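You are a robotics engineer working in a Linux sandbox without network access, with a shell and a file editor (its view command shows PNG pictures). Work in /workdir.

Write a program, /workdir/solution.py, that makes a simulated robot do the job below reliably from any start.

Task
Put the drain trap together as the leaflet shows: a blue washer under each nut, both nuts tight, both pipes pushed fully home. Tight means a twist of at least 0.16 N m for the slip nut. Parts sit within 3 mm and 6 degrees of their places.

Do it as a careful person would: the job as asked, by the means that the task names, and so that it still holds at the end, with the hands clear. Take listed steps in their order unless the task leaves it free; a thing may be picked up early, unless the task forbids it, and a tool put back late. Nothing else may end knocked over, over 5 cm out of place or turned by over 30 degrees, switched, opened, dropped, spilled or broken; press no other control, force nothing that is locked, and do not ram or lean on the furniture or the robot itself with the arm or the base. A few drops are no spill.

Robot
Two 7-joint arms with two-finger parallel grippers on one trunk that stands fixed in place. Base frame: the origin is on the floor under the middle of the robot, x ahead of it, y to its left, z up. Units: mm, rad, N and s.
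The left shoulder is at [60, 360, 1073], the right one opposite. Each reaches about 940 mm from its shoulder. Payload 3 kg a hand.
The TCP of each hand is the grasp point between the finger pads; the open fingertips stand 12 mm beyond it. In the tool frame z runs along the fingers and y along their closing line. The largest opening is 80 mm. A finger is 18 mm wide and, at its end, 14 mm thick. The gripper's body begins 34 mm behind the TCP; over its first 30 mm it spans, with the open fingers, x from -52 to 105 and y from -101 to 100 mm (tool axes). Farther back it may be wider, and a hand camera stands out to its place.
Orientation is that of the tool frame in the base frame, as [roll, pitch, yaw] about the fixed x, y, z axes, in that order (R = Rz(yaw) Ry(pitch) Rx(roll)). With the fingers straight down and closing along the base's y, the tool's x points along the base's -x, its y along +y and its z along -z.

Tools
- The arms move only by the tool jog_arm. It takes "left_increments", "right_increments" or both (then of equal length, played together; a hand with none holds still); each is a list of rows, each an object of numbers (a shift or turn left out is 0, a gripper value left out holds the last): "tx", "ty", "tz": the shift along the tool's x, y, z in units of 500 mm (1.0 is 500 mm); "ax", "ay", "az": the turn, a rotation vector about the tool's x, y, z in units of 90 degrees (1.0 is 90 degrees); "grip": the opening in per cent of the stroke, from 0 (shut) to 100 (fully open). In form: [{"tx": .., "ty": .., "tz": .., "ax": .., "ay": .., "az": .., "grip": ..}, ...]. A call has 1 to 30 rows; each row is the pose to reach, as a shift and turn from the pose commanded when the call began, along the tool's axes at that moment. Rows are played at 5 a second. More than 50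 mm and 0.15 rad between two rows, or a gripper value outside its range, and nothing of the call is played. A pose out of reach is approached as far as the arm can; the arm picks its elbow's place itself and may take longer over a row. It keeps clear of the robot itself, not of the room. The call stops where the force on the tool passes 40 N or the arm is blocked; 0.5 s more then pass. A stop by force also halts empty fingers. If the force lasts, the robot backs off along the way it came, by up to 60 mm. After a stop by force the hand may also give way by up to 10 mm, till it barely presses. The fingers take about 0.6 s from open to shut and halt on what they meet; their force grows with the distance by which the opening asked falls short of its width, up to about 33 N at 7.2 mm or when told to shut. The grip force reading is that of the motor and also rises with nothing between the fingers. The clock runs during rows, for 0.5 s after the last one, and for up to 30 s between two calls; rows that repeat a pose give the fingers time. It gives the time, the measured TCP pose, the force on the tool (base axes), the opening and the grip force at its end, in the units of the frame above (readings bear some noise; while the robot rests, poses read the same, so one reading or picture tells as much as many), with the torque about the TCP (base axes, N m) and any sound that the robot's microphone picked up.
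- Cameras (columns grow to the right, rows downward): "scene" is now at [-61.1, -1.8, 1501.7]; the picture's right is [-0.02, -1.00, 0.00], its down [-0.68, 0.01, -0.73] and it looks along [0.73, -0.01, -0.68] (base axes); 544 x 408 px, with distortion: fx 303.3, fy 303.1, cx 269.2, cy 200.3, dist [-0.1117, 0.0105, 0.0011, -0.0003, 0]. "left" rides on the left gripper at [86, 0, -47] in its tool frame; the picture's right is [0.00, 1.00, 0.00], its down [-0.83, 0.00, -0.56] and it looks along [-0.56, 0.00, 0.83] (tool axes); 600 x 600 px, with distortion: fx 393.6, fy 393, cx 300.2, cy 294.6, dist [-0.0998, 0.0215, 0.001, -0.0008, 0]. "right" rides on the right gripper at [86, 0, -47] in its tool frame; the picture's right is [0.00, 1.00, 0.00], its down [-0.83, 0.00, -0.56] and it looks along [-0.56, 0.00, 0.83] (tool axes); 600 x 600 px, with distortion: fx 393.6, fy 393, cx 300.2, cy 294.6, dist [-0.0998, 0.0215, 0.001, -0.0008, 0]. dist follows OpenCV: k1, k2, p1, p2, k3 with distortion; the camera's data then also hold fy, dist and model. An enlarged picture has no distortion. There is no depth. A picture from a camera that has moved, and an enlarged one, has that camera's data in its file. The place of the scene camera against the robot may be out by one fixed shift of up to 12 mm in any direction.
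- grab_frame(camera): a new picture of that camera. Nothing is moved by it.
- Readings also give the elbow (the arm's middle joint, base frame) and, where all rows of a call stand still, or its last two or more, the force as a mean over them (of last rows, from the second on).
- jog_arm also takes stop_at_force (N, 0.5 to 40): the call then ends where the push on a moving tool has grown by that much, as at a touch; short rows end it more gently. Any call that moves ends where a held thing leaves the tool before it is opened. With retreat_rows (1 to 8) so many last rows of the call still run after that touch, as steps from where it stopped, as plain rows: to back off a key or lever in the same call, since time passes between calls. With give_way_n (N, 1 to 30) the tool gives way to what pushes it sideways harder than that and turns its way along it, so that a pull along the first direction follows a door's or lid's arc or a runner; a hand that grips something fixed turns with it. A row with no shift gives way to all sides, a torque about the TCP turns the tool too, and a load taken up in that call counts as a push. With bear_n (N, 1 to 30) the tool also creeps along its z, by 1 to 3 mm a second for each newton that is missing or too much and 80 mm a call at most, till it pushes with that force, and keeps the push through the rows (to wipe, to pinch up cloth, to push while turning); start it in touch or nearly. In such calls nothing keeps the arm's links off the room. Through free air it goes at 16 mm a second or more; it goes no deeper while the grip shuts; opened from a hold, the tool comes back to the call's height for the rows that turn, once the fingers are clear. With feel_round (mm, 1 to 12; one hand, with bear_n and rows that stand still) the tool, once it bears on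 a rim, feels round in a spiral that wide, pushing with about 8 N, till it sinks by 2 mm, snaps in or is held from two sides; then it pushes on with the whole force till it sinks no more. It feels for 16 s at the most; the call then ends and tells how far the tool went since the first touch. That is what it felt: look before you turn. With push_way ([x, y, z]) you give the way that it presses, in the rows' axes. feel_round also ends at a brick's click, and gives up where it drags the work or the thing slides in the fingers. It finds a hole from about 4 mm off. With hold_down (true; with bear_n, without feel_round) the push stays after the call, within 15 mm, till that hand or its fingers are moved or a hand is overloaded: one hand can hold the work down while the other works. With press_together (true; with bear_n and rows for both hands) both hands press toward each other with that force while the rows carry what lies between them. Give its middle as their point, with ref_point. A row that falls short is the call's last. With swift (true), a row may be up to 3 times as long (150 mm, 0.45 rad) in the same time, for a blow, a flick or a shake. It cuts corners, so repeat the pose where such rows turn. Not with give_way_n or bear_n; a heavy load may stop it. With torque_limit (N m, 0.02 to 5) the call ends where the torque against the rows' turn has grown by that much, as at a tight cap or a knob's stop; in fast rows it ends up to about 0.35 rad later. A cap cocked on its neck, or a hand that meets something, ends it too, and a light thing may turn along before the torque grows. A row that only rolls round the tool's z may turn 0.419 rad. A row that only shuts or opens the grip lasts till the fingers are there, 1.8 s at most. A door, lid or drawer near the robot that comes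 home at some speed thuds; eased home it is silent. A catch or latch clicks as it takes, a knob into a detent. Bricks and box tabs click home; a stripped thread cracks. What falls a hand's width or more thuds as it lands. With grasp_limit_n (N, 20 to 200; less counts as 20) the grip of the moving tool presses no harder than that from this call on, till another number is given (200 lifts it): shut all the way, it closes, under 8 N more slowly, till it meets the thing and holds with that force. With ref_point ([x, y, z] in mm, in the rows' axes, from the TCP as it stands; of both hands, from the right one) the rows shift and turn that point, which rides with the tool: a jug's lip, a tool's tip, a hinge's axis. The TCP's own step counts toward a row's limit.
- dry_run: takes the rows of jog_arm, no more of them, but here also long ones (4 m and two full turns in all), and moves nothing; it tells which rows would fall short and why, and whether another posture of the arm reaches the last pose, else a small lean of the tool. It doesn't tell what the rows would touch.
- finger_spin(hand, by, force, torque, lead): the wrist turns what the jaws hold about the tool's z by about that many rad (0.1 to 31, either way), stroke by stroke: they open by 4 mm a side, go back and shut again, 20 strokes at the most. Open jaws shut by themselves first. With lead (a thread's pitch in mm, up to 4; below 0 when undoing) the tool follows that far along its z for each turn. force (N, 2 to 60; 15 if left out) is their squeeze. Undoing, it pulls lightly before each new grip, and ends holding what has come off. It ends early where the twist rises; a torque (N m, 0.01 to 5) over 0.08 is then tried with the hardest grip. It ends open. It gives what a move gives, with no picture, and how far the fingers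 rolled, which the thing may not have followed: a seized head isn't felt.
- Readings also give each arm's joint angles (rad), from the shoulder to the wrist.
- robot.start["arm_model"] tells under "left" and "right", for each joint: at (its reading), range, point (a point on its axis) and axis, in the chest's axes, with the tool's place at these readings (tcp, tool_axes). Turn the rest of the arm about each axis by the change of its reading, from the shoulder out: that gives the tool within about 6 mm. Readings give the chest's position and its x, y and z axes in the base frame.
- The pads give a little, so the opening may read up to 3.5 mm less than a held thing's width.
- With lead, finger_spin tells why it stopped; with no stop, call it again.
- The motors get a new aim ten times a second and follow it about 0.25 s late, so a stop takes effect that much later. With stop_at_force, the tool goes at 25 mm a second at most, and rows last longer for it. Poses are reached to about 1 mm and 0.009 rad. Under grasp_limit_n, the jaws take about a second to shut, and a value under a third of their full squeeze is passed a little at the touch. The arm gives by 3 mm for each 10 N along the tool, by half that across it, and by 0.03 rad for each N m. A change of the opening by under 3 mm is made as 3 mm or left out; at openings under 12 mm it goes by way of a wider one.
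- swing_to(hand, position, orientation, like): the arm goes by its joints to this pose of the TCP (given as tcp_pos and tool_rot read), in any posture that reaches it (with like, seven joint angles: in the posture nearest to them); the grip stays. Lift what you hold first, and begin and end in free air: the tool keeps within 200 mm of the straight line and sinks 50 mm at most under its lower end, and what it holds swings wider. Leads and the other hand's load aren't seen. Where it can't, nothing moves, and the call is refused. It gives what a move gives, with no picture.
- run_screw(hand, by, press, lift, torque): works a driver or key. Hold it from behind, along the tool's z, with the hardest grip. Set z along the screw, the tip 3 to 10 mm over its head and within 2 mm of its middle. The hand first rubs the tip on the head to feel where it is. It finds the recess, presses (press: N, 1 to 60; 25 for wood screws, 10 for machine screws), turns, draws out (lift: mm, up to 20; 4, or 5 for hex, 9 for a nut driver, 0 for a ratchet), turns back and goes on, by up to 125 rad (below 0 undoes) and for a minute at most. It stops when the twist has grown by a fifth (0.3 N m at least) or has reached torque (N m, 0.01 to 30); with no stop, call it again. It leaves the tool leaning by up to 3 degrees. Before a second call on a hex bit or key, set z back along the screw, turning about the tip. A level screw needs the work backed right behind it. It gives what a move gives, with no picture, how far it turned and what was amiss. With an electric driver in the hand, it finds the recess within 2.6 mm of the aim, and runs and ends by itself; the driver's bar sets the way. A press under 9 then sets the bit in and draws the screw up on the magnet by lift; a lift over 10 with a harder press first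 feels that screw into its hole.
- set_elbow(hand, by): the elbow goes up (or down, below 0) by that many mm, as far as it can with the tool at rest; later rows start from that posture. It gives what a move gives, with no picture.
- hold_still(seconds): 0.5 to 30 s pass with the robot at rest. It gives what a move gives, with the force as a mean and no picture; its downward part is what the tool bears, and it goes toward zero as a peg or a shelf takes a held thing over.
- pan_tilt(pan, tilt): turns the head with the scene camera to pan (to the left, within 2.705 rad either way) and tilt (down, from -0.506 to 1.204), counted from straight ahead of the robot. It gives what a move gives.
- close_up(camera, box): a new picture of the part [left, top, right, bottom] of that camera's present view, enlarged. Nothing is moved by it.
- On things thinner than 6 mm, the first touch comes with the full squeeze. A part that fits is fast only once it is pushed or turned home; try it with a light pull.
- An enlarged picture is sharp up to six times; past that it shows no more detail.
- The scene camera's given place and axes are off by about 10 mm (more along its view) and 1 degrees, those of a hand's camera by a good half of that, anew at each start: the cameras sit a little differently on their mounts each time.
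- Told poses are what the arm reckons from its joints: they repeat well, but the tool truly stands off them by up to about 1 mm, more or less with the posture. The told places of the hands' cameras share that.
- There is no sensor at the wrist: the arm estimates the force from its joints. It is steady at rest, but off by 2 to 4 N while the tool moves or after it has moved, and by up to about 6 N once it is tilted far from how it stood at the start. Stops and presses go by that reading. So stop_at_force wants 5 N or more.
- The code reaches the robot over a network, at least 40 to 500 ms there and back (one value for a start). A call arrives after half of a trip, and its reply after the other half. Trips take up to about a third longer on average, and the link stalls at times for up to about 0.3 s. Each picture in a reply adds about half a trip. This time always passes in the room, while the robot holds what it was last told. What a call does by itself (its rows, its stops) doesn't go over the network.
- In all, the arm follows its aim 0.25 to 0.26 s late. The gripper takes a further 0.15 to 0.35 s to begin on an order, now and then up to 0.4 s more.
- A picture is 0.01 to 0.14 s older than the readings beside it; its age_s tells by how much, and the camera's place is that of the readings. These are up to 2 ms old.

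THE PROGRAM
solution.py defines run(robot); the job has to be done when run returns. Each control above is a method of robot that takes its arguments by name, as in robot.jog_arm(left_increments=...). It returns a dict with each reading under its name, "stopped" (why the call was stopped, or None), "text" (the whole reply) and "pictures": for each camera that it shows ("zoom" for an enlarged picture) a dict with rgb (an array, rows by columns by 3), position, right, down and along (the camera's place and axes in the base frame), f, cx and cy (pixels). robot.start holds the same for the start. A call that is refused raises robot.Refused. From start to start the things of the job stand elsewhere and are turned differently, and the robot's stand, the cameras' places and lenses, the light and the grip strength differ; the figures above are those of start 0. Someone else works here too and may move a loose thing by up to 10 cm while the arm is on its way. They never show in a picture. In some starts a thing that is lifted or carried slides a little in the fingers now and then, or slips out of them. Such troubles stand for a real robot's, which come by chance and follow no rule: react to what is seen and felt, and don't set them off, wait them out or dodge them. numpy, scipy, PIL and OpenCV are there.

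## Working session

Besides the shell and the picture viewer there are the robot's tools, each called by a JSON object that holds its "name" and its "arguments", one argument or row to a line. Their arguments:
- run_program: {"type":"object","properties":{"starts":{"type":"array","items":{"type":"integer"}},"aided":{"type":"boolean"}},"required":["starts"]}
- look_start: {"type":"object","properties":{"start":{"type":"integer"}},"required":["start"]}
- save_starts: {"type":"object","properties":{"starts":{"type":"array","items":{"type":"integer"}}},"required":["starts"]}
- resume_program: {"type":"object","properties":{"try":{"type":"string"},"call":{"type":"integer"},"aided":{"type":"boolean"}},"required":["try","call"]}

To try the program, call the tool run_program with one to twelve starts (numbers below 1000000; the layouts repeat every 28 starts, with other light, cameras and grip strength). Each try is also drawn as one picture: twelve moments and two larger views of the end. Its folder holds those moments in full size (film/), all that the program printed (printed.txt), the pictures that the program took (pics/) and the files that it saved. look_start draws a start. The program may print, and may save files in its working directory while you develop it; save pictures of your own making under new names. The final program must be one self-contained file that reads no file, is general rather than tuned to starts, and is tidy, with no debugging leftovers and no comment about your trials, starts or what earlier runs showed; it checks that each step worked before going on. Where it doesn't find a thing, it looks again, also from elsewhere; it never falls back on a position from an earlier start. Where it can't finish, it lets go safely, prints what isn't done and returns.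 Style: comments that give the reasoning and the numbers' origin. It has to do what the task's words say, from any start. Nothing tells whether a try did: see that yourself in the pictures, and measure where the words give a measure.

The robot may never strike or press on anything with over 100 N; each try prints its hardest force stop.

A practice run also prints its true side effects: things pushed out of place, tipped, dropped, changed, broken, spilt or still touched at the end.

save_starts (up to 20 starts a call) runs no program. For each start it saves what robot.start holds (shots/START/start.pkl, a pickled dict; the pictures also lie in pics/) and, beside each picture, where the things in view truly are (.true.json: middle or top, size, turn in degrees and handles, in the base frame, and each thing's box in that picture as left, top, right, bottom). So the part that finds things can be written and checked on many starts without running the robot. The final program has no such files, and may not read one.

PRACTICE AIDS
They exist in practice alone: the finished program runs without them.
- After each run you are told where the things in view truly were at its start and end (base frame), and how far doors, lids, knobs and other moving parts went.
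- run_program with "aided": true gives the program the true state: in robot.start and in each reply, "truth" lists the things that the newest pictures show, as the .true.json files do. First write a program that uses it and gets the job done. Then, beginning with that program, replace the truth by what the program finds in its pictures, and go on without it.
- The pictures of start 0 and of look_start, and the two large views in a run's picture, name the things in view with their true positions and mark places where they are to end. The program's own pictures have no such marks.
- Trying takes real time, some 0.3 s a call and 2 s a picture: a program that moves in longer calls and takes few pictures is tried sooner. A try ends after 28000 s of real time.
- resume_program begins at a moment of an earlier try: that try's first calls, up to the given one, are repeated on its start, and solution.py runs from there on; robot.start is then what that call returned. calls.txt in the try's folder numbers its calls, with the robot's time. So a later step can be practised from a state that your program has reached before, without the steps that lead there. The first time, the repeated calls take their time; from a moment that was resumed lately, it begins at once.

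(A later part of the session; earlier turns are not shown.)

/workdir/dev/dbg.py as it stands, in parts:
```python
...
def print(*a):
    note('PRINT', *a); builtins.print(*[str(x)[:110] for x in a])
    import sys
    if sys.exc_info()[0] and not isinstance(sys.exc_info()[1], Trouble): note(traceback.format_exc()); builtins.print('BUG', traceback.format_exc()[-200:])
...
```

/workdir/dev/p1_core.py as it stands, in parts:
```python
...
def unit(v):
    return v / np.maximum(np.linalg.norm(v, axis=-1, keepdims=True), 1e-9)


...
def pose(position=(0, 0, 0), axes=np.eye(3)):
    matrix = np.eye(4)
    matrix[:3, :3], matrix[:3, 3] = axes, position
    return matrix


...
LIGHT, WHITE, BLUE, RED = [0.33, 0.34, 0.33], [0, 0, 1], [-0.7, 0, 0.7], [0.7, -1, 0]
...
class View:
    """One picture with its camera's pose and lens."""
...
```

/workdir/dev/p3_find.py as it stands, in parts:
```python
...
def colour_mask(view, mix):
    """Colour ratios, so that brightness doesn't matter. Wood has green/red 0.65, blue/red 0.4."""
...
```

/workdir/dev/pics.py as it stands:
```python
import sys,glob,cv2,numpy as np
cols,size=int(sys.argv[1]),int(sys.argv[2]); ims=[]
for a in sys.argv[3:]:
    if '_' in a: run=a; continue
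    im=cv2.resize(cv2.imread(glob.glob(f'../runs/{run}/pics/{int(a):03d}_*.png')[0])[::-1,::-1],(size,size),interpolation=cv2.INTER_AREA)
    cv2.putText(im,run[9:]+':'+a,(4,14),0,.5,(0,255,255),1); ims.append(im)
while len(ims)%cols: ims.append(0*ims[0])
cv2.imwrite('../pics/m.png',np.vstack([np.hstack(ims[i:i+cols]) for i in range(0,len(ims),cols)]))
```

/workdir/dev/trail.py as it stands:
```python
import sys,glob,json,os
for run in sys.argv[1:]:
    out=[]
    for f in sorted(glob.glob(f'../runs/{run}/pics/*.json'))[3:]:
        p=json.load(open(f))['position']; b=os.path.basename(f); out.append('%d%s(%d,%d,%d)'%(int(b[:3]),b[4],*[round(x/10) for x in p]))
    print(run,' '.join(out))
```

{"name": "run_program", "arguments": {
  "starts": [113,114,115,116,117,118,119,120,121,122,123,124]
}}

```text
start 113: the program ran to its end; ended at 664 s after 285 calls; force stops 0; side effects: none; picture: runs/040_start113/film.png
truly, at the start (base frame, mm): slip washer middle [668.0, 175.0, 770.0], turned -90.0 degrees; slip washer middle [668.0, -45.0, 770.0], turned -90.0 degrees; flanged tailpiece middle [743.0, 225.0, 812.0], turned 0.0 degrees; outlet elbow middle [813.0, -135.0, 815.0], turned -90.0 degrees; flange washer middle [888.0, 44.0, 764.0], turned 177.0 degrees; slip nut middle [694.0, 107.0, 768.0], turned 93.0 degrees; slip nut middle [715.0, -160.0, 768.0], turned 34.0 degrees; trap bend middle [793.0, 65.0, 832.0], turned -90.0 degrees
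truly, at the end (base frame, mm): slip washer middle [793.0, 110.0, 907.0], turned -90.0 degrees; slip washer middle [793.0, 20.0, 877.0], turned -112.0 degrees; flanged tailpiece middle [792.0, 111.0, 930.0], turned -11.0 degrees; outlet elbow middle [793.0, -20.0, 902.0], turned -90.0 degrees; flange washer middle [793.0, 111.0, 982.0], turned 172.0 degrees; slip nut middle [793.0, 20.0, 875.0], turned 39.0 degrees; slip nut middle [793.0, 110.0, 905.0], turned 11.0 degrees
the slip nut is no longer where it was seen
The trap is together.

start 114: the program ran to its end; ended at 602 s after 276 calls; force stops 0; side effects: none; picture: runs/040_start114/film.png
truly, at the start (base frame, mm): slip washer middle [668.0, 175.0, 770.0], turned -90.0 degrees; slip washer middle [668.0, -45.0, 770.0], turned -90.0 degrees; flanged tailpiece middle [839.0, 209.0, 812.0], turned 70.0 degrees; outlet elbow middle [813.0, -135.0, 815.0], turned -90.0 degrees; flange washer middle [879.0, 72.0, 764.0], turned 30.0 degrees; slip nut middle [624.0, 244.0, 768.0], turned 82.0 degrees; slip nut middle [737.0, -113.0, 768.0], turned -88.0 degrees; trap bend middle [793.0, 65.0, 832.0], turned -90.0 degrees; trap board middle [743.0, 65.0, 789.0], turned -90.0 degrees
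truly, at the end (base frame, mm): slip washer middle [793.0, 20.0, 877.0], turned -124.0 degrees; slip washer middle [793.0, 110.0, 907.0], turned -81.0 degrees; flanged tailpiece middle [793.0, 111.0, 930.0], turned 105.0 degrees; outlet elbow middle [793.0, -20.0, 902.0], turned -90.0 degrees; flange washer middle [792.0, 111.0, 982.0], turned 22.0 degrees; slip nut middle [793.0, 20.0, 875.0], turned 32.0 degrees; slip nut middle [793.0, 110.0, 905.0], turned -115.0 degrees
the red washer has slid to the fingertips
The trap is together.

start 115: the program ran to its end; ended at 576 s after 280 calls; force stops 0; side effects: none; picture: runs/040_start115/film.png
truly, at the start (base frame, mm): slip washer middle [668.0, 125.0, 770.0], turned -90.0 degrees; slip washer middle [668.0, -95.0, 770.0], turned -90.0 degrees; flanged tailpiece middle [829.0, 264.0, 812.0], turned -7.0 degrees; outlet elbow middle [813.0, -185.0, 815.0], turned -90.0 degrees; flange washer middle [600.0, 47.0, 764.0], turned -31.0 degrees; slip nut middle [678.0, 225.0, 768.0], turned -90.0 degrees; slip nut middle [701.0, -187.0, 768.0], turned -77.0 degrees; trap bend middle [793.0, 15.0, 832.0], turned -90.0 degrees
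truly, at the end (base frame, mm): slip washer middle [793.0, 60.0, 907.0], turned -99.0 degrees; slip washer middle [793.0, -30.0, 877.0], turned -90.0 degrees; flanged tailpiece middle [793.0, 61.0, 930.0], turned -16.0 degrees; outlet elbow middle [793.0, -70.0, 902.0], turned -90.0 degrees; flange washer middle [793.0, 61.0, 982.0], turned -17.0 degrees; slip nut middle [793.0, -30.0, 875.0], turned -131.0 degrees; slip nut middle [793.0, 60.0, 905.0], turned -76.0 degrees
the right hand did not get through: stopped in row 8 (right hand): the held thing left the tool; the commanded pose is now the measured one
The trap is together.

start 116: the program ran to its end; ended at 503 s after 232 calls; force stops 0; side effects: none; picture: runs/040_start116/film.png
truly, at the start (base frame, mm): slip washer middle [668.0, 225.0, 770.0], turned -90.0 degrees; slip washer middle [668.0, 5.0, 770.0], turned -90.0 degrees; flanged tailpiece middle [779.0, 346.0, 812.0], turned 169.0 degrees; outlet elbow middle [813.0, -85.0, 815.0], turned -90.0 degrees; flange washer middle [602.0, 62.0, 764.0], turned 162.0 degrees; slip nut middle [631.0, 297.0, 768.0], turned 105.0 degrees; slip nut middle [735.0, -14.0, 768.0], turned -89.0 degrees; trap bend middle [793.0, 115.0, 832.0], turned -90.0 degrees; trap board middle [743.0, 115.0, 789.0], turned -90.0 degrees
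truly, at the end (base frame, mm): slip washer middle [793.0, 70.0, 877.0], turned -115.0 degrees; slip washer middle [793.0, 161.0, 907.0], turned -77.0 degrees; flanged tailpiece middle [794.0, 161.0, 930.0], turned 150.0 degrees; outlet elbow middle [792.0, 30.0, 902.0], turned -91.0 degrees; flange washer middle [794.0, 160.0, 982.0], turned 172.0 degrees; slip nut middle [793.0, 70.0, 875.0], turned 60.0 degrees; slip nut middle [793.0, 160.0, 905.0], turned -130.0 degrees
The trap is together.

start 117: the program ran to its end; ended at 614 s after 278 calls; force stops 0; side effects: none; picture: runs/040_start117/film.png
truly, at the start (base frame, mm): slip washer middle [668.0, 175.0, 770.0], turned -90.0 degrees; slip washer middle [668.0, -45.0, 770.0], turned -90.0 degrees; flanged tailpiece middle [748.0, 211.0, 812.0], turned 96.0 degrees; outlet elbow middle [813.0, -135.0, 815.0], turned -90.0 degrees; flange washer middle [684.0, 74.0, 764.0], turned -147.0 degrees; slip nut middle [583.0, 166.0, 764.0], turned 111.0 degrees; slip nut middle [701.0, -142.0, 768.0], turned -81.0 degrees; trap bend middle [793.0, 65.0, 832.0], turned -90.0 degrees; trap board middle [743.0, 65.0, 789.0], turned -90.0 degrees
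truly, at the end (base frame, mm): slip washer middle [794.0, 110.0, 907.0], turned -97.0 degrees; slip washer middle [793.0, 20.0, 877.0], turned -107.0 degrees; flanged tailpiece middle [793.0, 110.0, 930.0], turned 85.0 degrees; outlet elbow middle [792.0, -21.0, 902.0], turned -91.0 degrees; flange washer middle [793.0, 109.0, 982.0], turned -147.0 degrees; slip nut middle [793.0, 110.0, 905.0], turned 42.0 degrees; slip nut middle [793.0, 20.0, 875.0], turned -69.0 degrees
the right hand did not get through: stopped in row 7 (right hand): the held thing left the tool; the commanded pose is now the measured one
The trap is together.

start 118: the program ran to its end; ended at 578 s after 256 calls; force stops 0; side effects: none; picture: runs/040_start118/film.png
truly, at the start (base frame, mm): slip washer middle [668.0, 25.0, 770.0], turned -90.0 degrees; slip washer middle [668.0, -195.0, 770.0], turned -90.0 degrees; flanged tailpiece middle [767.0, 212.0, 794.0], turned 89.0 degrees; outlet elbow middle [813.0, -285.0, 815.0], turned -90.0 degrees; flange washer middle [885.0, -260.0, 764.0], turned -25.0 degrees; slip nut middle [582.0, -108.0, 763.0], turned -107.0 degrees; slip nut middle [742.0, -299.0, 768.0], turned -23.0 degrees; trap bend middle [793.0, -85.0, 832.0], turned -90.0 degrees
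truly, at the end (base frame, mm): slip washer middle [792.0, -39.0, 907.0], turned -89.0 degrees; slip washer middle [792.0, -130.0, 877.0], turned -74.0 degrees; flanged tailpiece middle [793.0, -40.0, 930.0], turned 68.0 degrees; outlet elbow middle [792.0, -170.0, 902.0], turned -90.0 degrees; flange washer middle [792.0, -40.0, 982.0], turned -9.0 degrees; slip nut middle [793.0, -130.0, 875.0], turned -64.0 degrees; slip nut middle [793.0, -40.0, 905.0], turned -1.0 degrees
The trap is together.

start 119: the program ran to its end; ended at 669 s after 280 calls; force stops 0; side effects: none; picture: runs/040_start119/film.png
truly, at the start (base frame, mm): slip washer middle [668.0, 175.0, 770.0], turned -90.0 degrees; slip washer middle [668.0, -45.0, 770.0], turned -90.0 degrees; flanged tailpiece middle [852.0, 272.0, 812.0], turned 83.0 degrees; outlet elbow middle [813.0, -135.0, 815.0], turned -90.0 degrees; flange washer middle [580.0, 140.0, 755.0], turned 79.0 degrees; slip nut middle [678.0, 275.0, 768.0], turned -90.0 degrees; slip nut middle [689.0, 29.0, 768.0], turned 169.0 degrees
truly, at the end (base frame, mm): slip washer middle [794.0, 111.0, 907.0], turned -134.0 degrees; flanged tailpiece middle [794.0, 111.0, 930.0], turned 72.0 degrees; outlet elbow middle [793.0, -20.0, 902.0], turned -90.0 degrees; flange washer middle [793.0, 111.0, 982.0], turned -32.0 degrees; slip nut middle [793.0, 20.0, 875.0], turned -131.0 degrees; slip nut middle [793.0, 110.0, 905.0], turned 178.0 degrees
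the outlet elbow does not sit right at the low mouth
The trap is together.

start 120: the program ran to its end; ended at 506 s after 236 calls; force stops 0; side effects: none; picture: runs/040_start120/film.png
truly, at the start (base frame, mm): slip washer middle [668.0, 225.0, 770.0], turned -90.0 degrees; slip washer middle [668.0, 5.0, 770.0], turned -90.0 degrees; flanged tailpiece middle [755.0, 314.0, 812.0], turned 119.0 degrees; outlet elbow middle [813.0, -85.0, 815.0], turned -90.0 degrees; flange washer middle [654.0, 82.0, 764.0], turned -123.0 degrees; slip nut middle [582.0, 251.0, 763.0], turned 68.0 degrees; slip nut middle [745.0, -87.0, 768.0], turned 75.0 degrees
truly, at the end (base frame, mm): slip washer middle [793.0, 160.0, 907.0], turned -106.0 degrees; slip washer middle [793.0, 70.0, 877.0], turned -92.0 degrees; flanged tailpiece middle [794.0, 161.0, 930.0], turned 104.0 degrees; outlet elbow middle [793.0, 30.0, 902.0], turned -90.0 degrees; flange washer middle [793.0, 160.0, 982.0], turned -118.0 degrees; slip nut middle [793.0, 70.0, 875.0], turned 26.0 degrees; slip nut middle [793.0, 160.0, 905.0], turned 62.0 degrees
The trap is together.

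start 121: the program ran to its end; ended at 546 s after 261 calls; force stops 0; side effects: none; picture: runs/040_start121/film.png
truly, at the start (base frame, mm): slip washer middle [668.0, 75.0, 770.0], turned -90.0 degrees; slip washer middle [668.0, -145.0, 770.0], turned -90.0 degrees; flanged tailpiece middle [736.0, 87.0, 812.0], turned -176.0 degrees; outlet elbow middle [813.0, -235.0, 815.0], turned -90.0 degrees; flange washer middle [695.0, -11.0, 764.0], turned -169.0 degrees; slip nut middle [600.0, 114.0, 768.0], turned -178.0 degrees; slip nut middle [744.0, -197.0, 768.0], turned 14.0 degrees; trap bend middle [793.0, -35.0, 832.0], turned -90.0 degrees; trap board middle [743.0, -35.0, 789.0], turned -90.0 degrees
truly, at the end (base frame, mm): slip washer middle [794.0, 10.0, 907.0], turned -83.0 degrees; slip washer middle [792.0, -80.0, 877.0], turned -73.0 degrees; flanged tailpiece middle [794.0, 10.0, 930.0], turned 173.0 degrees; outlet elbow middle [792.0, -120.0, 902.0], turned -91.0 degrees; flange washer middle [793.0, 11.0, 982.0], turned -167.0 degrees; slip nut middle [793.0, -80.0, 875.0], turned -165.0 degrees; slip nut middle [793.0, 10.0, 905.0], turned 25.0 degrees
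the red washer is no longer where it was seen
The trap is together.

start 122: the program ran to its end; ended at 584 s after 257 calls; force stops 0; side effects: none; picture: runs/040_start122/film.png
truly, at the start (base frame, mm): slip washer middle [668.0, 125.0, 770.0], turned -90.0 degrees; slip washer middle [668.0, -95.0, 770.0], turned -90.0 degrees; flanged tailpiece middle [796.0, 343.0, 761.0], turned 169.0 degrees; outlet elbow middle [813.0, -185.0, 815.0], turned -90.0 degrees; flange washer middle [602.0, -186.0, 764.0], turned -23.0 degrees; slip nut middle [584.0, 130.0, 764.0], turned -87.0 degrees; slip nut middle [678.0, -195.0, 768.0], turned -90.0 degrees; trap bend middle [793.0, 15.0, 832.0], turned -90.0 degrees; trap board middle [743.0, 15.0, 789.0], turned -90.0 degrees
truly, at the end (base frame, mm): slip washer middle [793.0, 61.0, 907.0], turned -91.0 degrees; slip washer middle [793.0, -30.0, 877.0], turned -109.0 degrees; flanged tailpiece middle [793.0, 60.0, 930.0], turned -5.0 degrees; outlet elbow middle [793.0, -70.0, 902.0], turned -90.0 degrees; flange washer middle [793.0, 60.0, 982.0], turned 4.0 degrees; slip nut middle [793.0, 60.0, 905.0], turned 147.0 degrees; slip nut middle [793.0, -30.0, 875.0], turned -66.0 degrees
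The trap is together.

start 123: the program ran to its end; ended at 509 s after 257 calls; force stops 0; side effects: none; picture: runs/040_start123/film.png
truly, at the start (base frame, mm): slip washer middle [668.0, 125.0, 770.0], turned -90.0 degrees; slip washer middle [668.0, -95.0, 770.0], turned -90.0 degrees; flanged tailpiece middle [841.0, 159.0, 812.0], turned -62.0 degrees; outlet elbow middle [813.0, -185.0, 815.0], turned -90.0 degrees; flange washer middle [666.0, 54.0, 764.0], turned -169.0 degrees; slip nut middle [594.0, 232.0, 768.0], turned 64.0 degrees; slip nut middle [684.0, -208.0, 768.0], turned 156.0 degrees; trap bend middle [793.0, 15.0, 832.0], turned -90.0 degrees; trap board middle [743.0, 15.0, 789.0], turned -90.0 degrees
truly, at the end (base frame, mm): slip washer middle [794.0, 60.0, 907.0], turned -72.0 degrees; slip washer middle [793.0, -30.0, 877.0], turned -90.0 degrees; flanged tailpiece middle [794.0, 61.0, 930.0], turned -23.0 degrees; outlet elbow middle [794.0, -70.0, 902.0], turned -90.0 degrees; flange washer middle [794.0, 61.0, 982.0], turned -167.0 degrees; slip nut middle [793.0, 60.0, 905.0], turned 54.0 degrees; slip nut middle [793.0, -30.0, 875.0], turned -176.0 degrees
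The trap is together.

start 124: the program ran to its end; ended at 583 s after 263 calls; force stops 0; side effects: none; picture: runs/040_start124/film.png
truly, at the start (base frame, mm): slip washer middle [668.0, 75.0, 770.0], turned -90.0 degrees; slip washer middle [668.0, -145.0, 770.0], turned -90.0 degrees; flanged tailpiece middle [836.0, 245.0, 794.0], turned -28.0 degrees; outlet elbow middle [813.0, -235.0, 815.0], turned -90.0 degrees; flange washer middle [687.0, -18.0, 764.0], turned 169.0 degrees; slip nut middle [678.0, 175.0, 768.0], turned -90.0 degrees; slip nut middle [738.0, -156.0, 768.0], turned -98.0 degrees; trap bend middle [793.0, -35.0, 832.0], turned -90.0 degrees; trap board middle [743.0, -35.0, 789.0], turned -90.0 degrees
truly, at the end (base frame, mm): slip washer middle [794.0, 10.0, 907.0], turned -91.0 degrees; slip washer middle [794.0, -80.0, 877.0], turned -90.0 degrees; flanged tailpiece middle [793.0, 10.0, 930.0], turned -47.0 degrees; outlet elbow middle [793.0, -120.0, 902.0], turned -90.0 degrees; flange washer middle [793.0, 10.0, 982.0], turned -179.0 degrees; slip nut middle [793.0, 10.0, 905.0], turned -107.0 degrees; slip nut middle [793.0, -80.0, 875.0], turned -71.0 degrees
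the red washer is no longer where it was seen
The trap is together.
```

```bash
cd /workdir/dev; python3 trail.py 040_start119 | tr ' ' '\n' | tail -42 | tr '\n' ' '
```

```text
102r(78,-8,95) 104r(78,-8,92) 159r(77,-8,95) 164l(61,6,87) 166l(60,6,83) 170l(60,6,86) 173l(70,13,101) 176l(70,12,99) 178l(70,12,97) 183l(71,12,101) 186l(73,5,101) 188l(73,5,99) 219l(72,6,101) 223l(75,29,91) 225l(75,29,88) 229l(75,28,91) 232l(70,14,106) 235l(70,14,104) 237l(70,14,102) 242l(70,14,103) 246r(80,-26,92) 249r(81,-26,90) 253r(81,-26,92) 256r(79,-14,105) 258r(79,-14,103) 260r(79,-14,101) 266r(78,-14,102) 269r(78,-14,101) 271r(78,-14,98) 275r(79,-14,101) 279r(79,-14,105) 281r(79,-13,103) 283r(79,-13,101) 288r(78,-14,102) 293l(48,14,83) 295l(47,14,80) 299l(47,14,83) 302l(81,17,112) 304l(81,17,110) 306l(81,17,108) 311l(81,17,112) 315r(79,-14,101) 
```

View /workdir/runs/040_start119/film.png

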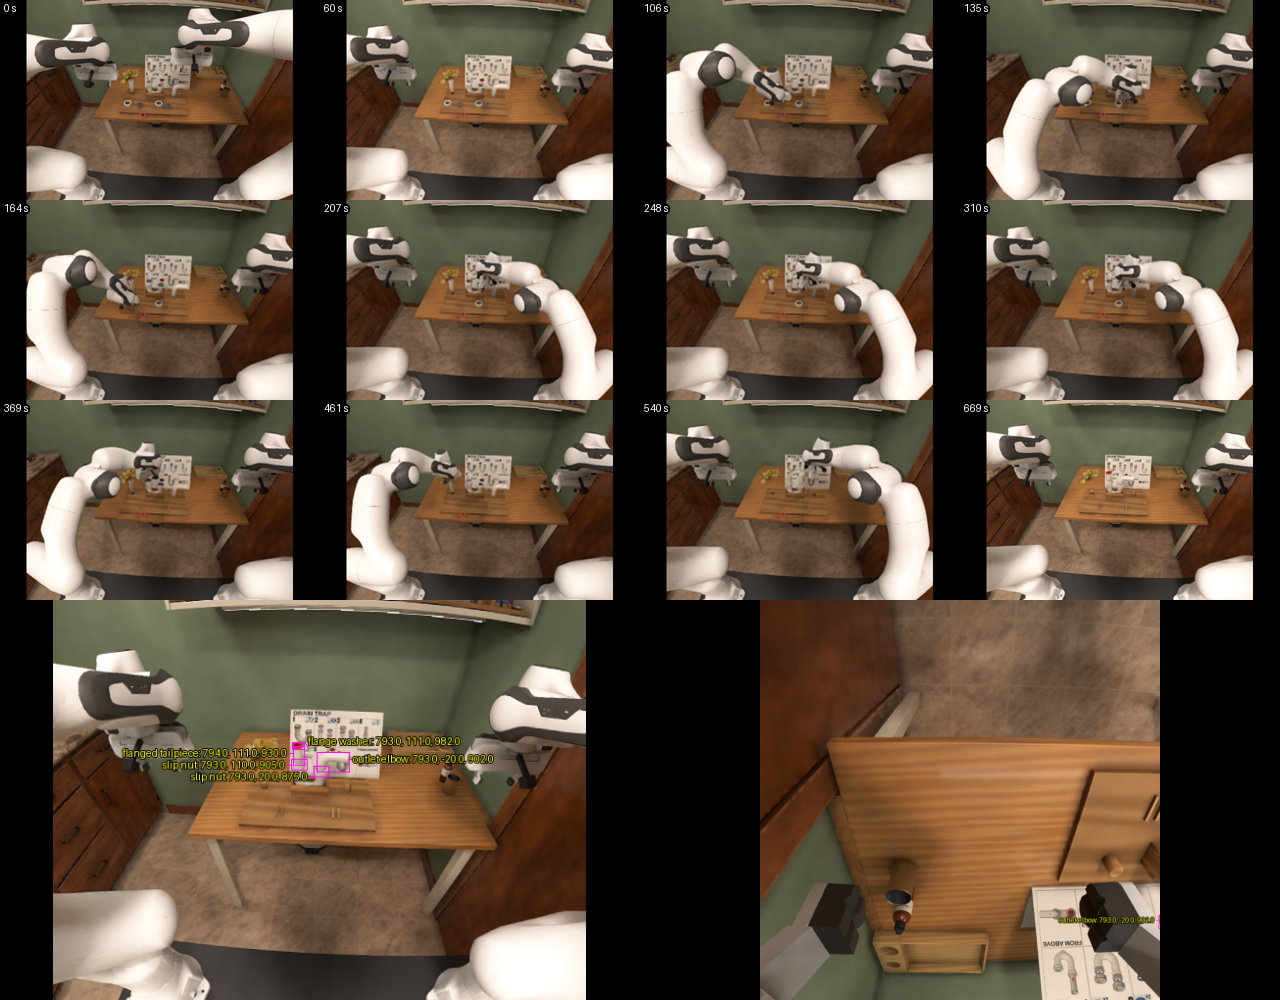

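```bash
cd /workdir/dev; python3 pics.py 3 420 040_start119 159 232 256 260 266 275 279 283 315
```

```text
(no output)
```

View /workdir/pics/m.png

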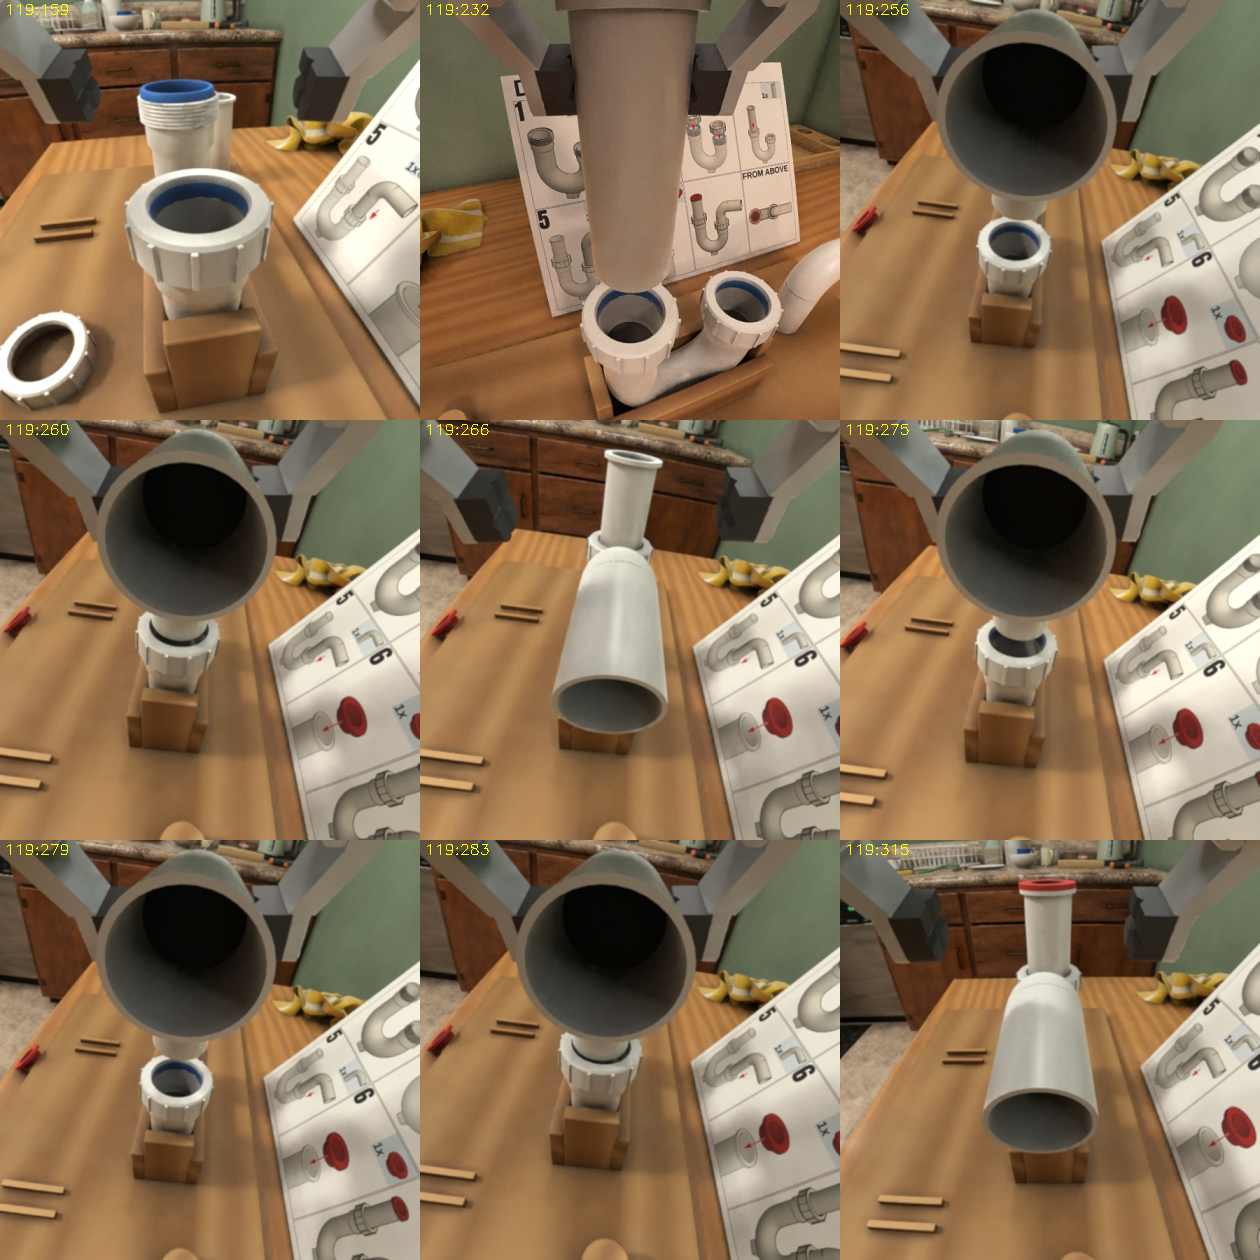

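{"name": "run_program", "arguments": {
  "starts": [125,126,127,128,129,130,131,132,133,134,135,136]
}}

```text
start 125: the program ran to its end; ended at 562 s after 256 calls; force stops 0; side effects: none; picture: runs/041_start125/film.png
truly, at the start (base frame, mm): slip washer middle [668.0, 175.0, 770.0], turned -90.0 degrees; slip washer middle [668.0, -45.0, 770.0], turned -90.0 degrees; flanged tailpiece middle [715.0, 314.0, 812.0], turned -139.0 degrees; outlet elbow middle [813.0, -135.0, 815.0], turned -90.0 degrees; flange washer middle [697.0, 83.0, 764.0], turned 76.0 degrees; slip nut middle [599.0, 187.0, 768.0], turned -96.0 degrees; slip nut middle [739.0, -159.0, 768.0], turned 151.0 degrees; trap bend middle [793.0, 65.0, 832.0], turned -90.0 degrees; trap board middle [743.0, 65.0, 789.0], turned -90.0 degrees
truly, at the end (base frame, mm): slip washer middle [793.0, 110.0, 907.0], turned -95.0 degrees; slip washer middle [794.0, 20.0, 877.0], turned -109.0 degrees; flanged tailpiece middle [793.0, 110.0, 930.0], turned -157.0 degrees; outlet elbow middle [794.0, -21.0, 902.0], turned -89.0 degrees; flange washer middle [793.0, 109.0, 982.0], turned 59.0 degrees; slip nut middle [793.0, 20.0, 875.0], turned -134.0 degrees; slip nut middle [793.0, 110.0, 905.0], turned 140.0 degrees
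The trap is together.

start 126: the program ran to its end; ended at 533 s after 261 calls; force stops 0; side effects: none; picture: runs/041_start126/film.png
truly, at the start (base frame, mm): slip washer middle [668.0, 125.0, 770.0], turned -90.0 degrees; slip washer middle [668.0, -95.0, 770.0], turned -90.0 degrees; flanged tailpiece middle [771.0, 152.0, 812.0], turned 60.0 degrees; outlet elbow middle [813.0, -185.0, 815.0], turned -90.0 degrees; flange washer middle [666.0, 60.0, 764.0], turned -172.0 degrees; slip nut middle [678.0, 225.0, 768.0], turned -90.0 degrees; slip nut middle [730.0, -202.0, 768.0], turned -111.0 degrees; trap bend middle [793.0, 15.0, 832.0], turned -90.0 degrees
truly, at the end (base frame, mm): slip washer middle [794.0, 60.0, 907.0], turned -72.0 degrees; slip washer middle [793.0, -30.0, 877.0], turned -88.0 degrees; flanged tailpiece middle [794.0, 61.0, 930.0], turned 58.0 degrees; outlet elbow middle [793.0, -70.0, 902.0], turned -90.0 degrees; flange washer middle [793.0, 61.0, 982.0], turned -170.0 degrees; slip nut middle [793.0, 60.0, 905.0], turned -110.0 degrees; slip nut middle [793.0, -30.0, 875.0], turned -81.0 degrees
The trap is together.

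start 127: the program ran to its end; ended at 522 s after 257 calls; force stops 0; side effects: none; picture: runs/041_start127/film.png
truly, at the start (base frame, mm): slip washer middle [668.0, 125.0, 770.0], turned -90.0 degrees; slip washer middle [668.0, -95.0, 770.0], turned -90.0 degrees; flanged tailpiece middle [766.0, 303.0, 794.0], turned -79.0 degrees; outlet elbow middle [813.0, -185.0, 815.0], turned -90.0 degrees; flange washer middle [621.0, -14.0, 764.0], turned 72.0 degrees; slip nut middle [654.0, 210.0, 768.0], turned 27.0 degrees; slip nut middle [712.0, -198.0, 768.0], turned 167.0 degrees; trap bend middle [793.0, 15.0, 832.0], turned -90.0 degrees; trap board middle [743.0, 15.0, 789.0], turned -90.0 degrees
truly, at the end (base frame, mm): slip washer middle [793.0, 60.0, 907.0], turned -90.0 degrees; slip washer middle [793.0, -31.0, 877.0], turned -96.0 degrees; flanged tailpiece middle [793.0, 61.0, 930.0], turned -90.0 degrees; outlet elbow middle [793.0, -71.0, 902.0], turned -90.0 degrees; flange washer middle [793.0, 61.0, 982.0], turned 84.0 degrees; slip nut middle [793.0, 60.0, 905.0], turned 17.0 degrees; slip nut middle [793.0, -30.0, 875.0], turned -171.0 degrees
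The trap is together.

start 128: the program ran to its end; ended at 651 s after 282 calls; force stops 0; side effects: none; picture: runs/041_start128/film.png
truly, at the start (base frame, mm): slip washer middle [668.0, 25.0, 770.0], turned -90.0 degrees; slip washer middle [668.0, -195.0, 770.0], turned -90.0 degrees; flanged tailpiece middle [741.0, 252.0, 761.0], turned 175.0 degrees; outlet elbow middle [813.0, -285.0, 815.0], turned -90.0 degrees; flange washer middle [645.0, 94.0, 764.0], turned -155.0 degrees; slip nut middle [581.0, 6.0, 763.0], turned 20.0 degrees; slip nut middle [706.0, -290.0, 768.0], turned -4.0 degrees; trap bend middle [793.0, -85.0, 832.0], turned -90.0 degrees; trap board middle [743.0, -85.0, 789.0], turned -90.0 degrees
truly, at the end (base frame, mm): slip washer middle [793.0, -39.0, 907.0], turned -42.0 degrees; slip washer middle [794.0, -130.0, 877.0], turned -75.0 degrees; flanged tailpiece middle [792.0, -40.0, 930.0], turned 42.0 degrees; outlet elbow middle [794.0, -170.0, 902.0], turned -90.0 degrees; flange washer middle [792.0, -40.0, 982.0], turned -171.0 degrees; slip nut middle [793.0, -40.0, 905.0], turned 151.0 degrees; slip nut middle [793.0, -130.0, 875.0], turned 29.0 degrees
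the left hand did not get through: stopped in row 5 (left hand): the held thing left the tool; the commanded pose is now the measured one
the left hand did not get through: stopped in row 4 (left hand): the held thing left the tool; the commanded pose is now the measured one
The trap is together.

start 129: the program ran to its end; ended at 615 s after 258 calls; force stops 0; side effects: none; picture: runs/041_start129/film.png
truly, at the start (base frame, mm): slip washer middle [668.0, 125.0, 770.0], turned -90.0 degrees; slip washer middle [668.0, -95.0, 770.0], turned -90.0 degrees; flanged tailpiece middle [794.0, 303.0, 794.0], turned 106.0 degrees; outlet elbow middle [813.0, -185.0, 815.0], turned -90.0 degrees; flange washer middle [578.0, -110.0, 754.0], turned -52.0 degrees; slip nut middle [582.0, 225.0, 763.0], turned -67.0 degrees; slip nut middle [730.0, -198.0, 768.0], turned 124.0 degrees; trap bend middle [793.0, 15.0, 832.0], turned -90.0 degrees; trap board middle [743.0, 15.0, 789.0], turned -90.0 degrees
truly, at the end (base frame, mm): slip washer middle [794.0, 61.0, 907.0], turned -90.0 degrees; slip washer middle [793.0, -30.0, 877.0], turned -87.0 degrees; flanged tailpiece middle [793.0, 61.0, 930.0], turned 92.0 degrees; outlet elbow middle [793.0, -70.0, 902.0], turned -90.0 degrees; flange washer middle [793.0, 61.0, 982.0], turned 106.0 degrees; slip nut middle [793.0, 60.0, 905.0], turned 172.0 degrees; slip nut middle [793.0, -30.0, 875.0], turned 151.0 degrees
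The trap is together.

start 130: the program ran to its end; ended at 520 s after 256 calls; force stops 0; side effects: none; picture: runs/041_start130/film.png
truly, at the start (base frame, mm): slip washer middle [668.0, 175.0, 770.0], turned -90.0 degrees; slip washer middle [668.0, -45.0, 770.0], turned -90.0 degrees; flanged tailpiece middle [753.0, 178.0, 812.0], turned 91.0 degrees; outlet elbow middle [813.0, -135.0, 815.0], turned -90.0 degrees; flange washer middle [600.0, 101.0, 764.0], turned 121.0 degrees; slip nut middle [632.0, 268.0, 768.0], turned -119.0 degrees; slip nut middle [723.0, -122.0, 768.0], turned -116.0 degrees; trap bend middle [793.0, 65.0, 832.0], turned -90.0 degrees
truly, at the end (base frame, mm): slip washer middle [793.0, 110.0, 907.0], turned -84.0 degrees; slip washer middle [793.0, 20.0, 877.0], turned -108.0 degrees; flanged tailpiece middle [793.0, 110.0, 930.0], turned 85.0 degrees; outlet elbow middle [793.0, -20.0, 902.0], turned -90.0 degrees; flange washer middle [793.0, 110.0, 982.0], turned 122.0 degrees; slip nut middle [793.0, 20.0, 875.0], turned -161.0 degrees; slip nut middle [793.0, 110.0, 905.0], turned -117.0 degrees
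The trap is together.

start 131: the program ran to its end; ended at 539 s after 258 calls; force stops 0; side effects: none; picture: runs/041_start131/film.png
truly, at the start (base frame, mm): slip washer middle [668.0, 225.0, 770.0], turned -90.0 degrees; slip washer middle [668.0, 5.0, 770.0], turned -90.0 degrees; flanged tailpiece middle [819.0, 406.0, 794.0], turned 122.0 degrees; outlet elbow middle [813.0, -85.0, 815.0], turned -90.0 degrees; flange washer middle [640.0, 118.0, 764.0], turned -94.0 degrees; slip nut middle [678.0, 325.0, 768.0], turned -90.0 degrees; slip nut middle [719.0, -105.0, 768.0], turned -63.0 degrees; trap bend middle [793.0, 115.0, 832.0], turned -90.0 degrees; trap board middle [743.0, 115.0, 789.0], turned -90.0 degrees
truly, at the end (base frame, mm): slip washer middle [794.0, 160.0, 907.0], turned -98.0 degrees; slip washer middle [793.0, 70.0, 877.0], turned -100.0 degrees; flanged tailpiece middle [793.0, 160.0, 930.0], turned 103.0 degrees; outlet elbow middle [794.0, 30.0, 902.0], turned -90.0 degrees; flange washer middle [792.0, 160.0, 982.0], turned -96.0 degrees; slip nut middle [793.0, 70.0, 875.0], turned -132.0 degrees; slip nut middle [793.0, 160.0, 905.0], turned -79.0 degrees
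the left hand did not get through: stopped in row 7 (left hand): the held thing left the tool; the commanded pose is now the measured one
The trap is together.

start 132: the program ran to its end; ended at 2027 s after 459 calls; force stops 0; side effects: none; picture: runs/041_start132/film.png
truly, at the start (base frame, mm): slip washer middle [668.0, 25.0, 770.0], turned -90.0 degrees; slip washer middle [668.0, -195.0, 770.0], turned -90.0 degrees; flanged tailpiece middle [722.0, 203.0, 794.0], turned -166.0 degrees; outlet elbow middle [813.0, -285.0, 815.0], turned -90.0 degrees; flange washer middle [628.0, -96.0, 764.0], turned -80.0 degrees; slip nut middle [619.0, 105.0, 768.0], turned 104.0 degrees; slip nut middle [732.0, -274.0, 768.0], turned 9.0 degrees; trap bend middle [793.0, -85.0, 832.0], turned -90.0 degrees
truly, at the end (base frame, mm): slip washer middle [793.0, -130.0, 877.0], turned -84.0 degrees; flanged tailpiece middle [794.0, -39.0, 930.0], turned 174.0 degrees; outlet elbow middle [813.0, -285.0, 815.0], turned -90.0 degrees; flange washer middle [628.0, -96.0, 764.0], turned -80.0 degrees; slip nut middle [793.0, -130.0, 875.0], turned 104.0 degrees; slip nut middle [793.0, -40.0, 905.0], turned 18.0 degrees
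no outlet elbow was found
no outlet elbow was found
no outlet elbow was found
no outlet elbow was found
no outlet elbow was found
no outlet elbow was found
no outlet elbow was found
no outlet elbow was found
no outlet elbow was found
no outlet elbow was found
Giving up: 10 attempts failed
Not done: fit the outlet elbow at the low mouth
Not done: fit the red washer at the high mouth
Not done: align the outlet elbow at the low mouth

start 133: the program ran to its end; ended at 656 s after 277 calls; force stops 0; side effects: none; picture: runs/041_start133/film.png
truly, at the start (base frame, mm): slip washer middle [668.0, 125.0, 770.0], turned -90.0 degrees; slip washer middle [668.0, -95.0, 770.0], turned -90.0 degrees; flanged tailpiece middle [792.0, 303.0, 794.0], turned -34.0 degrees; outlet elbow middle [813.0, -185.0, 815.0], turned -90.0 degrees; flange washer middle [600.0, 221.0, 764.0], turned 73.0 degrees; slip nut middle [882.0, 103.0, 768.0], turned 98.0 degrees; slip nut middle [747.0, -159.0, 768.0], turned -5.0 degrees; trap bend middle [793.0, 15.0, 832.0], turned -90.0 degrees; trap board middle [743.0, 15.0, 789.0], turned -90.0 degrees
truly, at the end (base frame, mm): slip washer middle [793.0, 60.0, 907.0], turned -94.0 degrees; slip washer middle [793.0, -30.0, 877.0], turned -96.0 degrees; flanged tailpiece middle [794.0, 60.0, 930.0], turned -54.0 degrees; outlet elbow middle [793.0, -70.0, 902.0], turned -90.0 degrees; flange washer middle [794.0, 60.0, 982.0], turned 62.0 degrees; slip nut middle [793.0, 60.0, 905.0], turned 55.0 degrees; slip nut middle [793.0, -30.0, 875.0], turned 17.0 degrees
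The trap is together.

start 134: the program ran to its end; ended at 538 s after 242 calls; force stops 0; side effects: none; picture: runs/041_start134/film.png
truly, at the start (base frame, mm): slip washer middle [668.0, 25.0, 770.0], turned -90.0 degrees; slip washer middle [668.0, -195.0, 770.0], turned -90.0 degrees; flanged tailpiece middle [768.0, 83.0, 812.0], turned 79.0 degrees; outlet elbow middle [813.0, -285.0, 815.0], turned -90.0 degrees; flange washer middle [579.0, -109.0, 754.0], turned -54.0 degrees; slip nut middle [602.0, 129.0, 768.0], turned 165.0 degrees; slip nut middle [741.0, -222.0, 768.0], turned 12.0 degrees; trap bend middle [793.0, -85.0, 832.0], turned -90.0 degrees
truly, at the end (base frame, mm): slip washer middle [793.0, -130.0, 877.0], turned -90.0 degrees; slip washer middle [793.0, -40.0, 907.0], turned -84.0 degrees; flanged tailpiece middle [793.0, -40.0, 930.0], turned 71.0 degrees; outlet elbow middle [794.0, -170.0, 902.0], turned -90.0 degrees; flange washer middle [792.0, -40.0, 982.0], turned 160.0 degrees; slip nut middle [793.0, -130.0, 875.0], turned 164.0 degrees; slip nut middle [793.0, -40.0, 905.0], turned 22.0 degrees
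The trap is together.

start 135: the program ran to its end; ended at 607 s after 258 calls; force stops 0; side effects: none; picture: runs/041_start135/film.png
truly, at the start (base frame, mm): slip washer middle [668.0, 125.0, 770.0], turned -90.0 degrees; slip washer middle [668.0, -95.0, 770.0], turned -90.0 degrees; flanged tailpiece middle [741.0, 250.0, 812.0], turned 87.0 degrees; outlet elbow middle [813.0, -185.0, 815.0], turned -90.0 degrees; flange washer middle [707.0, 47.0, 764.0], turned 18.0 degrees; slip nut middle [583.0, 27.0, 763.0], turned 157.0 degrees; slip nut middle [749.0, -146.0, 768.0], turned 179.0 degrees; trap bend middle [793.0, 15.0, 832.0], turned -90.0 degrees; trap board middle [743.0, 15.0, 789.0], turned -90.0 degrees
truly, at the end (base frame, mm): slip washer middle [793.0, 60.0, 907.0], turned -88.0 degrees; slip washer middle [794.0, -30.0, 877.0], turned -90.0 degrees; flanged tailpiece middle [793.0, 60.0, 930.0], turned 78.0 degrees; outlet elbow middle [794.0, -70.0, 902.0], turned -90.0 degrees; flange washer middle [793.0, 61.0, 982.0], turned 3.0 degrees; slip nut middle [793.0, -30.0, 875.0], turned 29.0 degrees; slip nut middle [793.0, 60.0, 905.0], turned -162.0 degrees
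The trap is together.

start 136: the program ran to its end; ended at 523 s after 236 calls; force stops 0; side effects: none; picture: runs/041_start136/film.png
truly, at the start (base frame, mm): slip washer middle [668.0, 225.0, 770.0], turned -90.0 degrees; slip washer middle [668.0, 5.0, 770.0], turned -90.0 degrees; flanged tailpiece middle [714.0, 415.0, 794.0], turned 99.0 degrees; outlet elbow middle [813.0, -85.0, 815.0], turned -90.0 degrees; flange washer middle [619.0, 144.0, 764.0], turned -36.0 degrees; slip nut middle [605.0, 298.0, 768.0], turned 15.0 degrees; slip nut middle [720.0, -110.0, 768.0], turned 5.0 degrees; trap bend middle [793.0, 115.0, 832.0], turned -90.0 degrees; trap board middle [743.0, 115.0, 789.0], turned -90.0 degrees
truly, at the end (base frame, mm): slip washer middle [794.0, 70.0, 877.0], turned -114.0 degrees; slip washer middle [793.0, 160.0, 907.0], turned -79.0 degrees; flanged tailpiece middle [794.0, 160.0, 930.0], turned 71.0 degrees; outlet elbow middle [794.0, 30.0, 902.0], turned -90.0 degrees; flange washer middle [794.0, 159.0, 982.0], turned -38.0 degrees; slip nut middle [793.0, 70.0, 875.0], turned -25.0 degrees; slip nut middle [793.0, 160.0, 905.0], turned 13.0 degrees
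The trap is together.
```

```bash
cd /workdir/dev; python3 trail.py 041_start132 | cut -c1-700; python3 pics.py 4 320 041_start132 $(ls ../runs/041_start132/pics/*.png | sed -n 4,19p | xargs -n1 basename | cut -c1-3 | sed 's/^0*//')
```

```text
041_start132 3l(54,25,119) 4r(54,-25,119) 8l(64,40,119) 9r(64,-40,119) 12r(73,-46,114) 14l(73,28,115) 18l(56,-3,113) 22r(56,-15,113) 25r(79,-32,114) 29l(77,16,113) 32l(56,22,118) 34r(56,-39,118) 37l(41,11,119) 39r(41,-29,119) 44r(60,-2,88) 46r(60,-2,85) 51r(60,-2,88) 54r(73,-18,98) 56r(73,-18,96) 58r(73,-18,94) 64r(73,-18,99) 67r(58,-21,87) 69r(58,-22,84) 74r(58,-21,87) 77r(71,-7,100) 79r(71,-7,98) 81r(71,-7,96) 87r(71,-7,101) 90r(55,5,87) 92r(55,5,84) 97r(55,5,87) 100r(73,-19,98) 102r(73,-19,96) 104r(73,-19,95) 110r(73,-19,98) 113r(82,-21,98) 115r(82,-21,95) 155r(82,-21,97) 159r(64,-29,86) 161r(64,-29,83) 165r(64,-29,86) 168r(71,-7,100) 170r(71,-7,98) 172r(71,-7,96) 178r(71,-7,100) 181r(78,
```

View /workdir/pics/m.png

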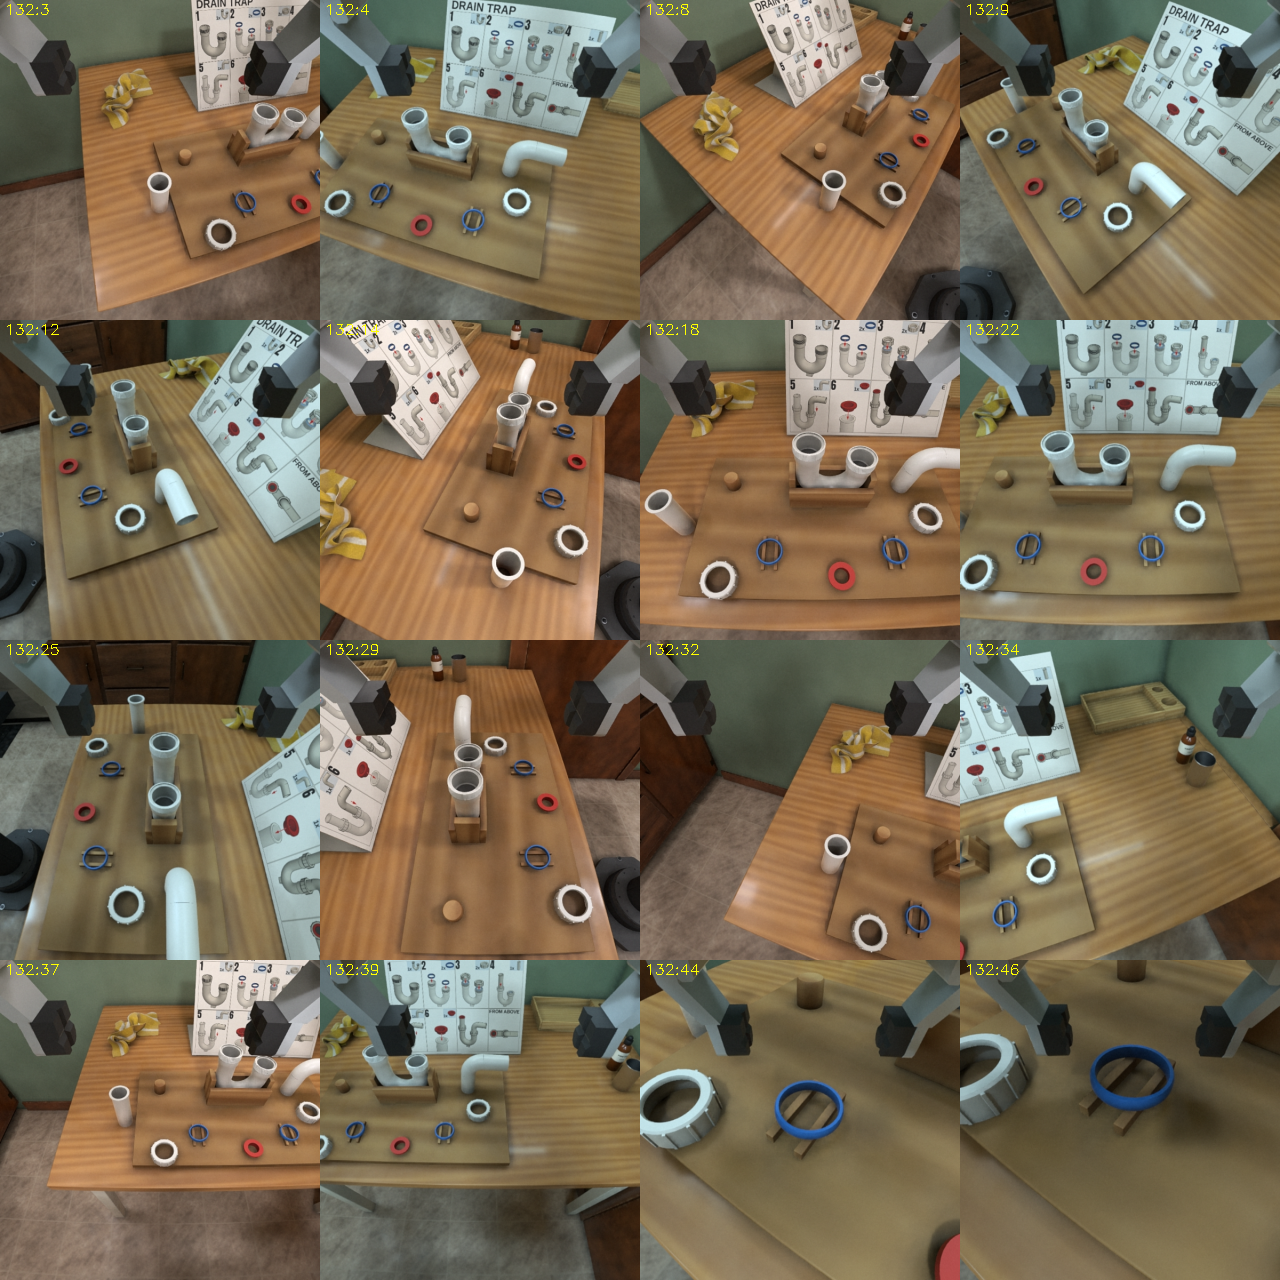

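```bash
cd /workdir/dev; cat > off.py <<'E'
# offline views from the pictures of a clean run
import json,glob,sys,os,time
exec(''.join(open(f).read() for f in ('p1_core.py','p2_parts.py','p3_find.py','p4_arms.py','p5_plan.py','p6_job.py')))
np.set_printoptions(precision=2,suppress=True,linewidth=200)
TOLD=pose([86,0,-47],np.c_[[0,1,0],unit(np.array([-.83,0,-.56])),unit(np.array([-.56,0,.83]))])
def load(f):
    p=json.load(open(f)); p['rgb']=np.ascontiguousarray(cv2.imread(f[:-4]+'png')[...,::-1]); p['hand']=f.split('_')[-1][:-5]; return p
def files(run): return [f for f in sorted(glob.glob(f'../runs/{run}/pics/*.json')) if 'true' not in f and 'scene' not in f and 'zoom' not in f]
E
cat > twb.py <<'E'
exec(open('off.py').read())
ims=[]
for f in files('041_start132')[2:6]:
    p=load(f); v=View(p,TOLD); ims.append(np.vstack([p['rgb'][::-1,::-1,::-1],np.dstack([colour_mask(v,m)*255 for m in (BLUE,WHITE,RED)])[::-1,::-1]]))
p=load(files('041_start132')[5]); print('elbow',p['rgb'][::-1,::-1][335:345,375:385].mean((0,1)))
cv2.imwrite('../pics/m.png',cv2.resize(np.hstack(ims),None,fx=.55,fy=.55,interpolation=cv2.INTER_AREA))
E
python3 twb.py; ls ../runs | wc -l; ls ../shots | tr '\n' ' '; ls ../runs/*/pics/000_left.png | wc -l; df -h /workdir | tail -1
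```

```text
elbow [218.51 253.14 254.19]
211
0 1 10 11 12 13 14 15 16 17 18 19 2 20 21 22 23 24 25 26 27 3 4 5 6 7 8 9 202
/dev/vda        252G   11G   71G  13% /
```

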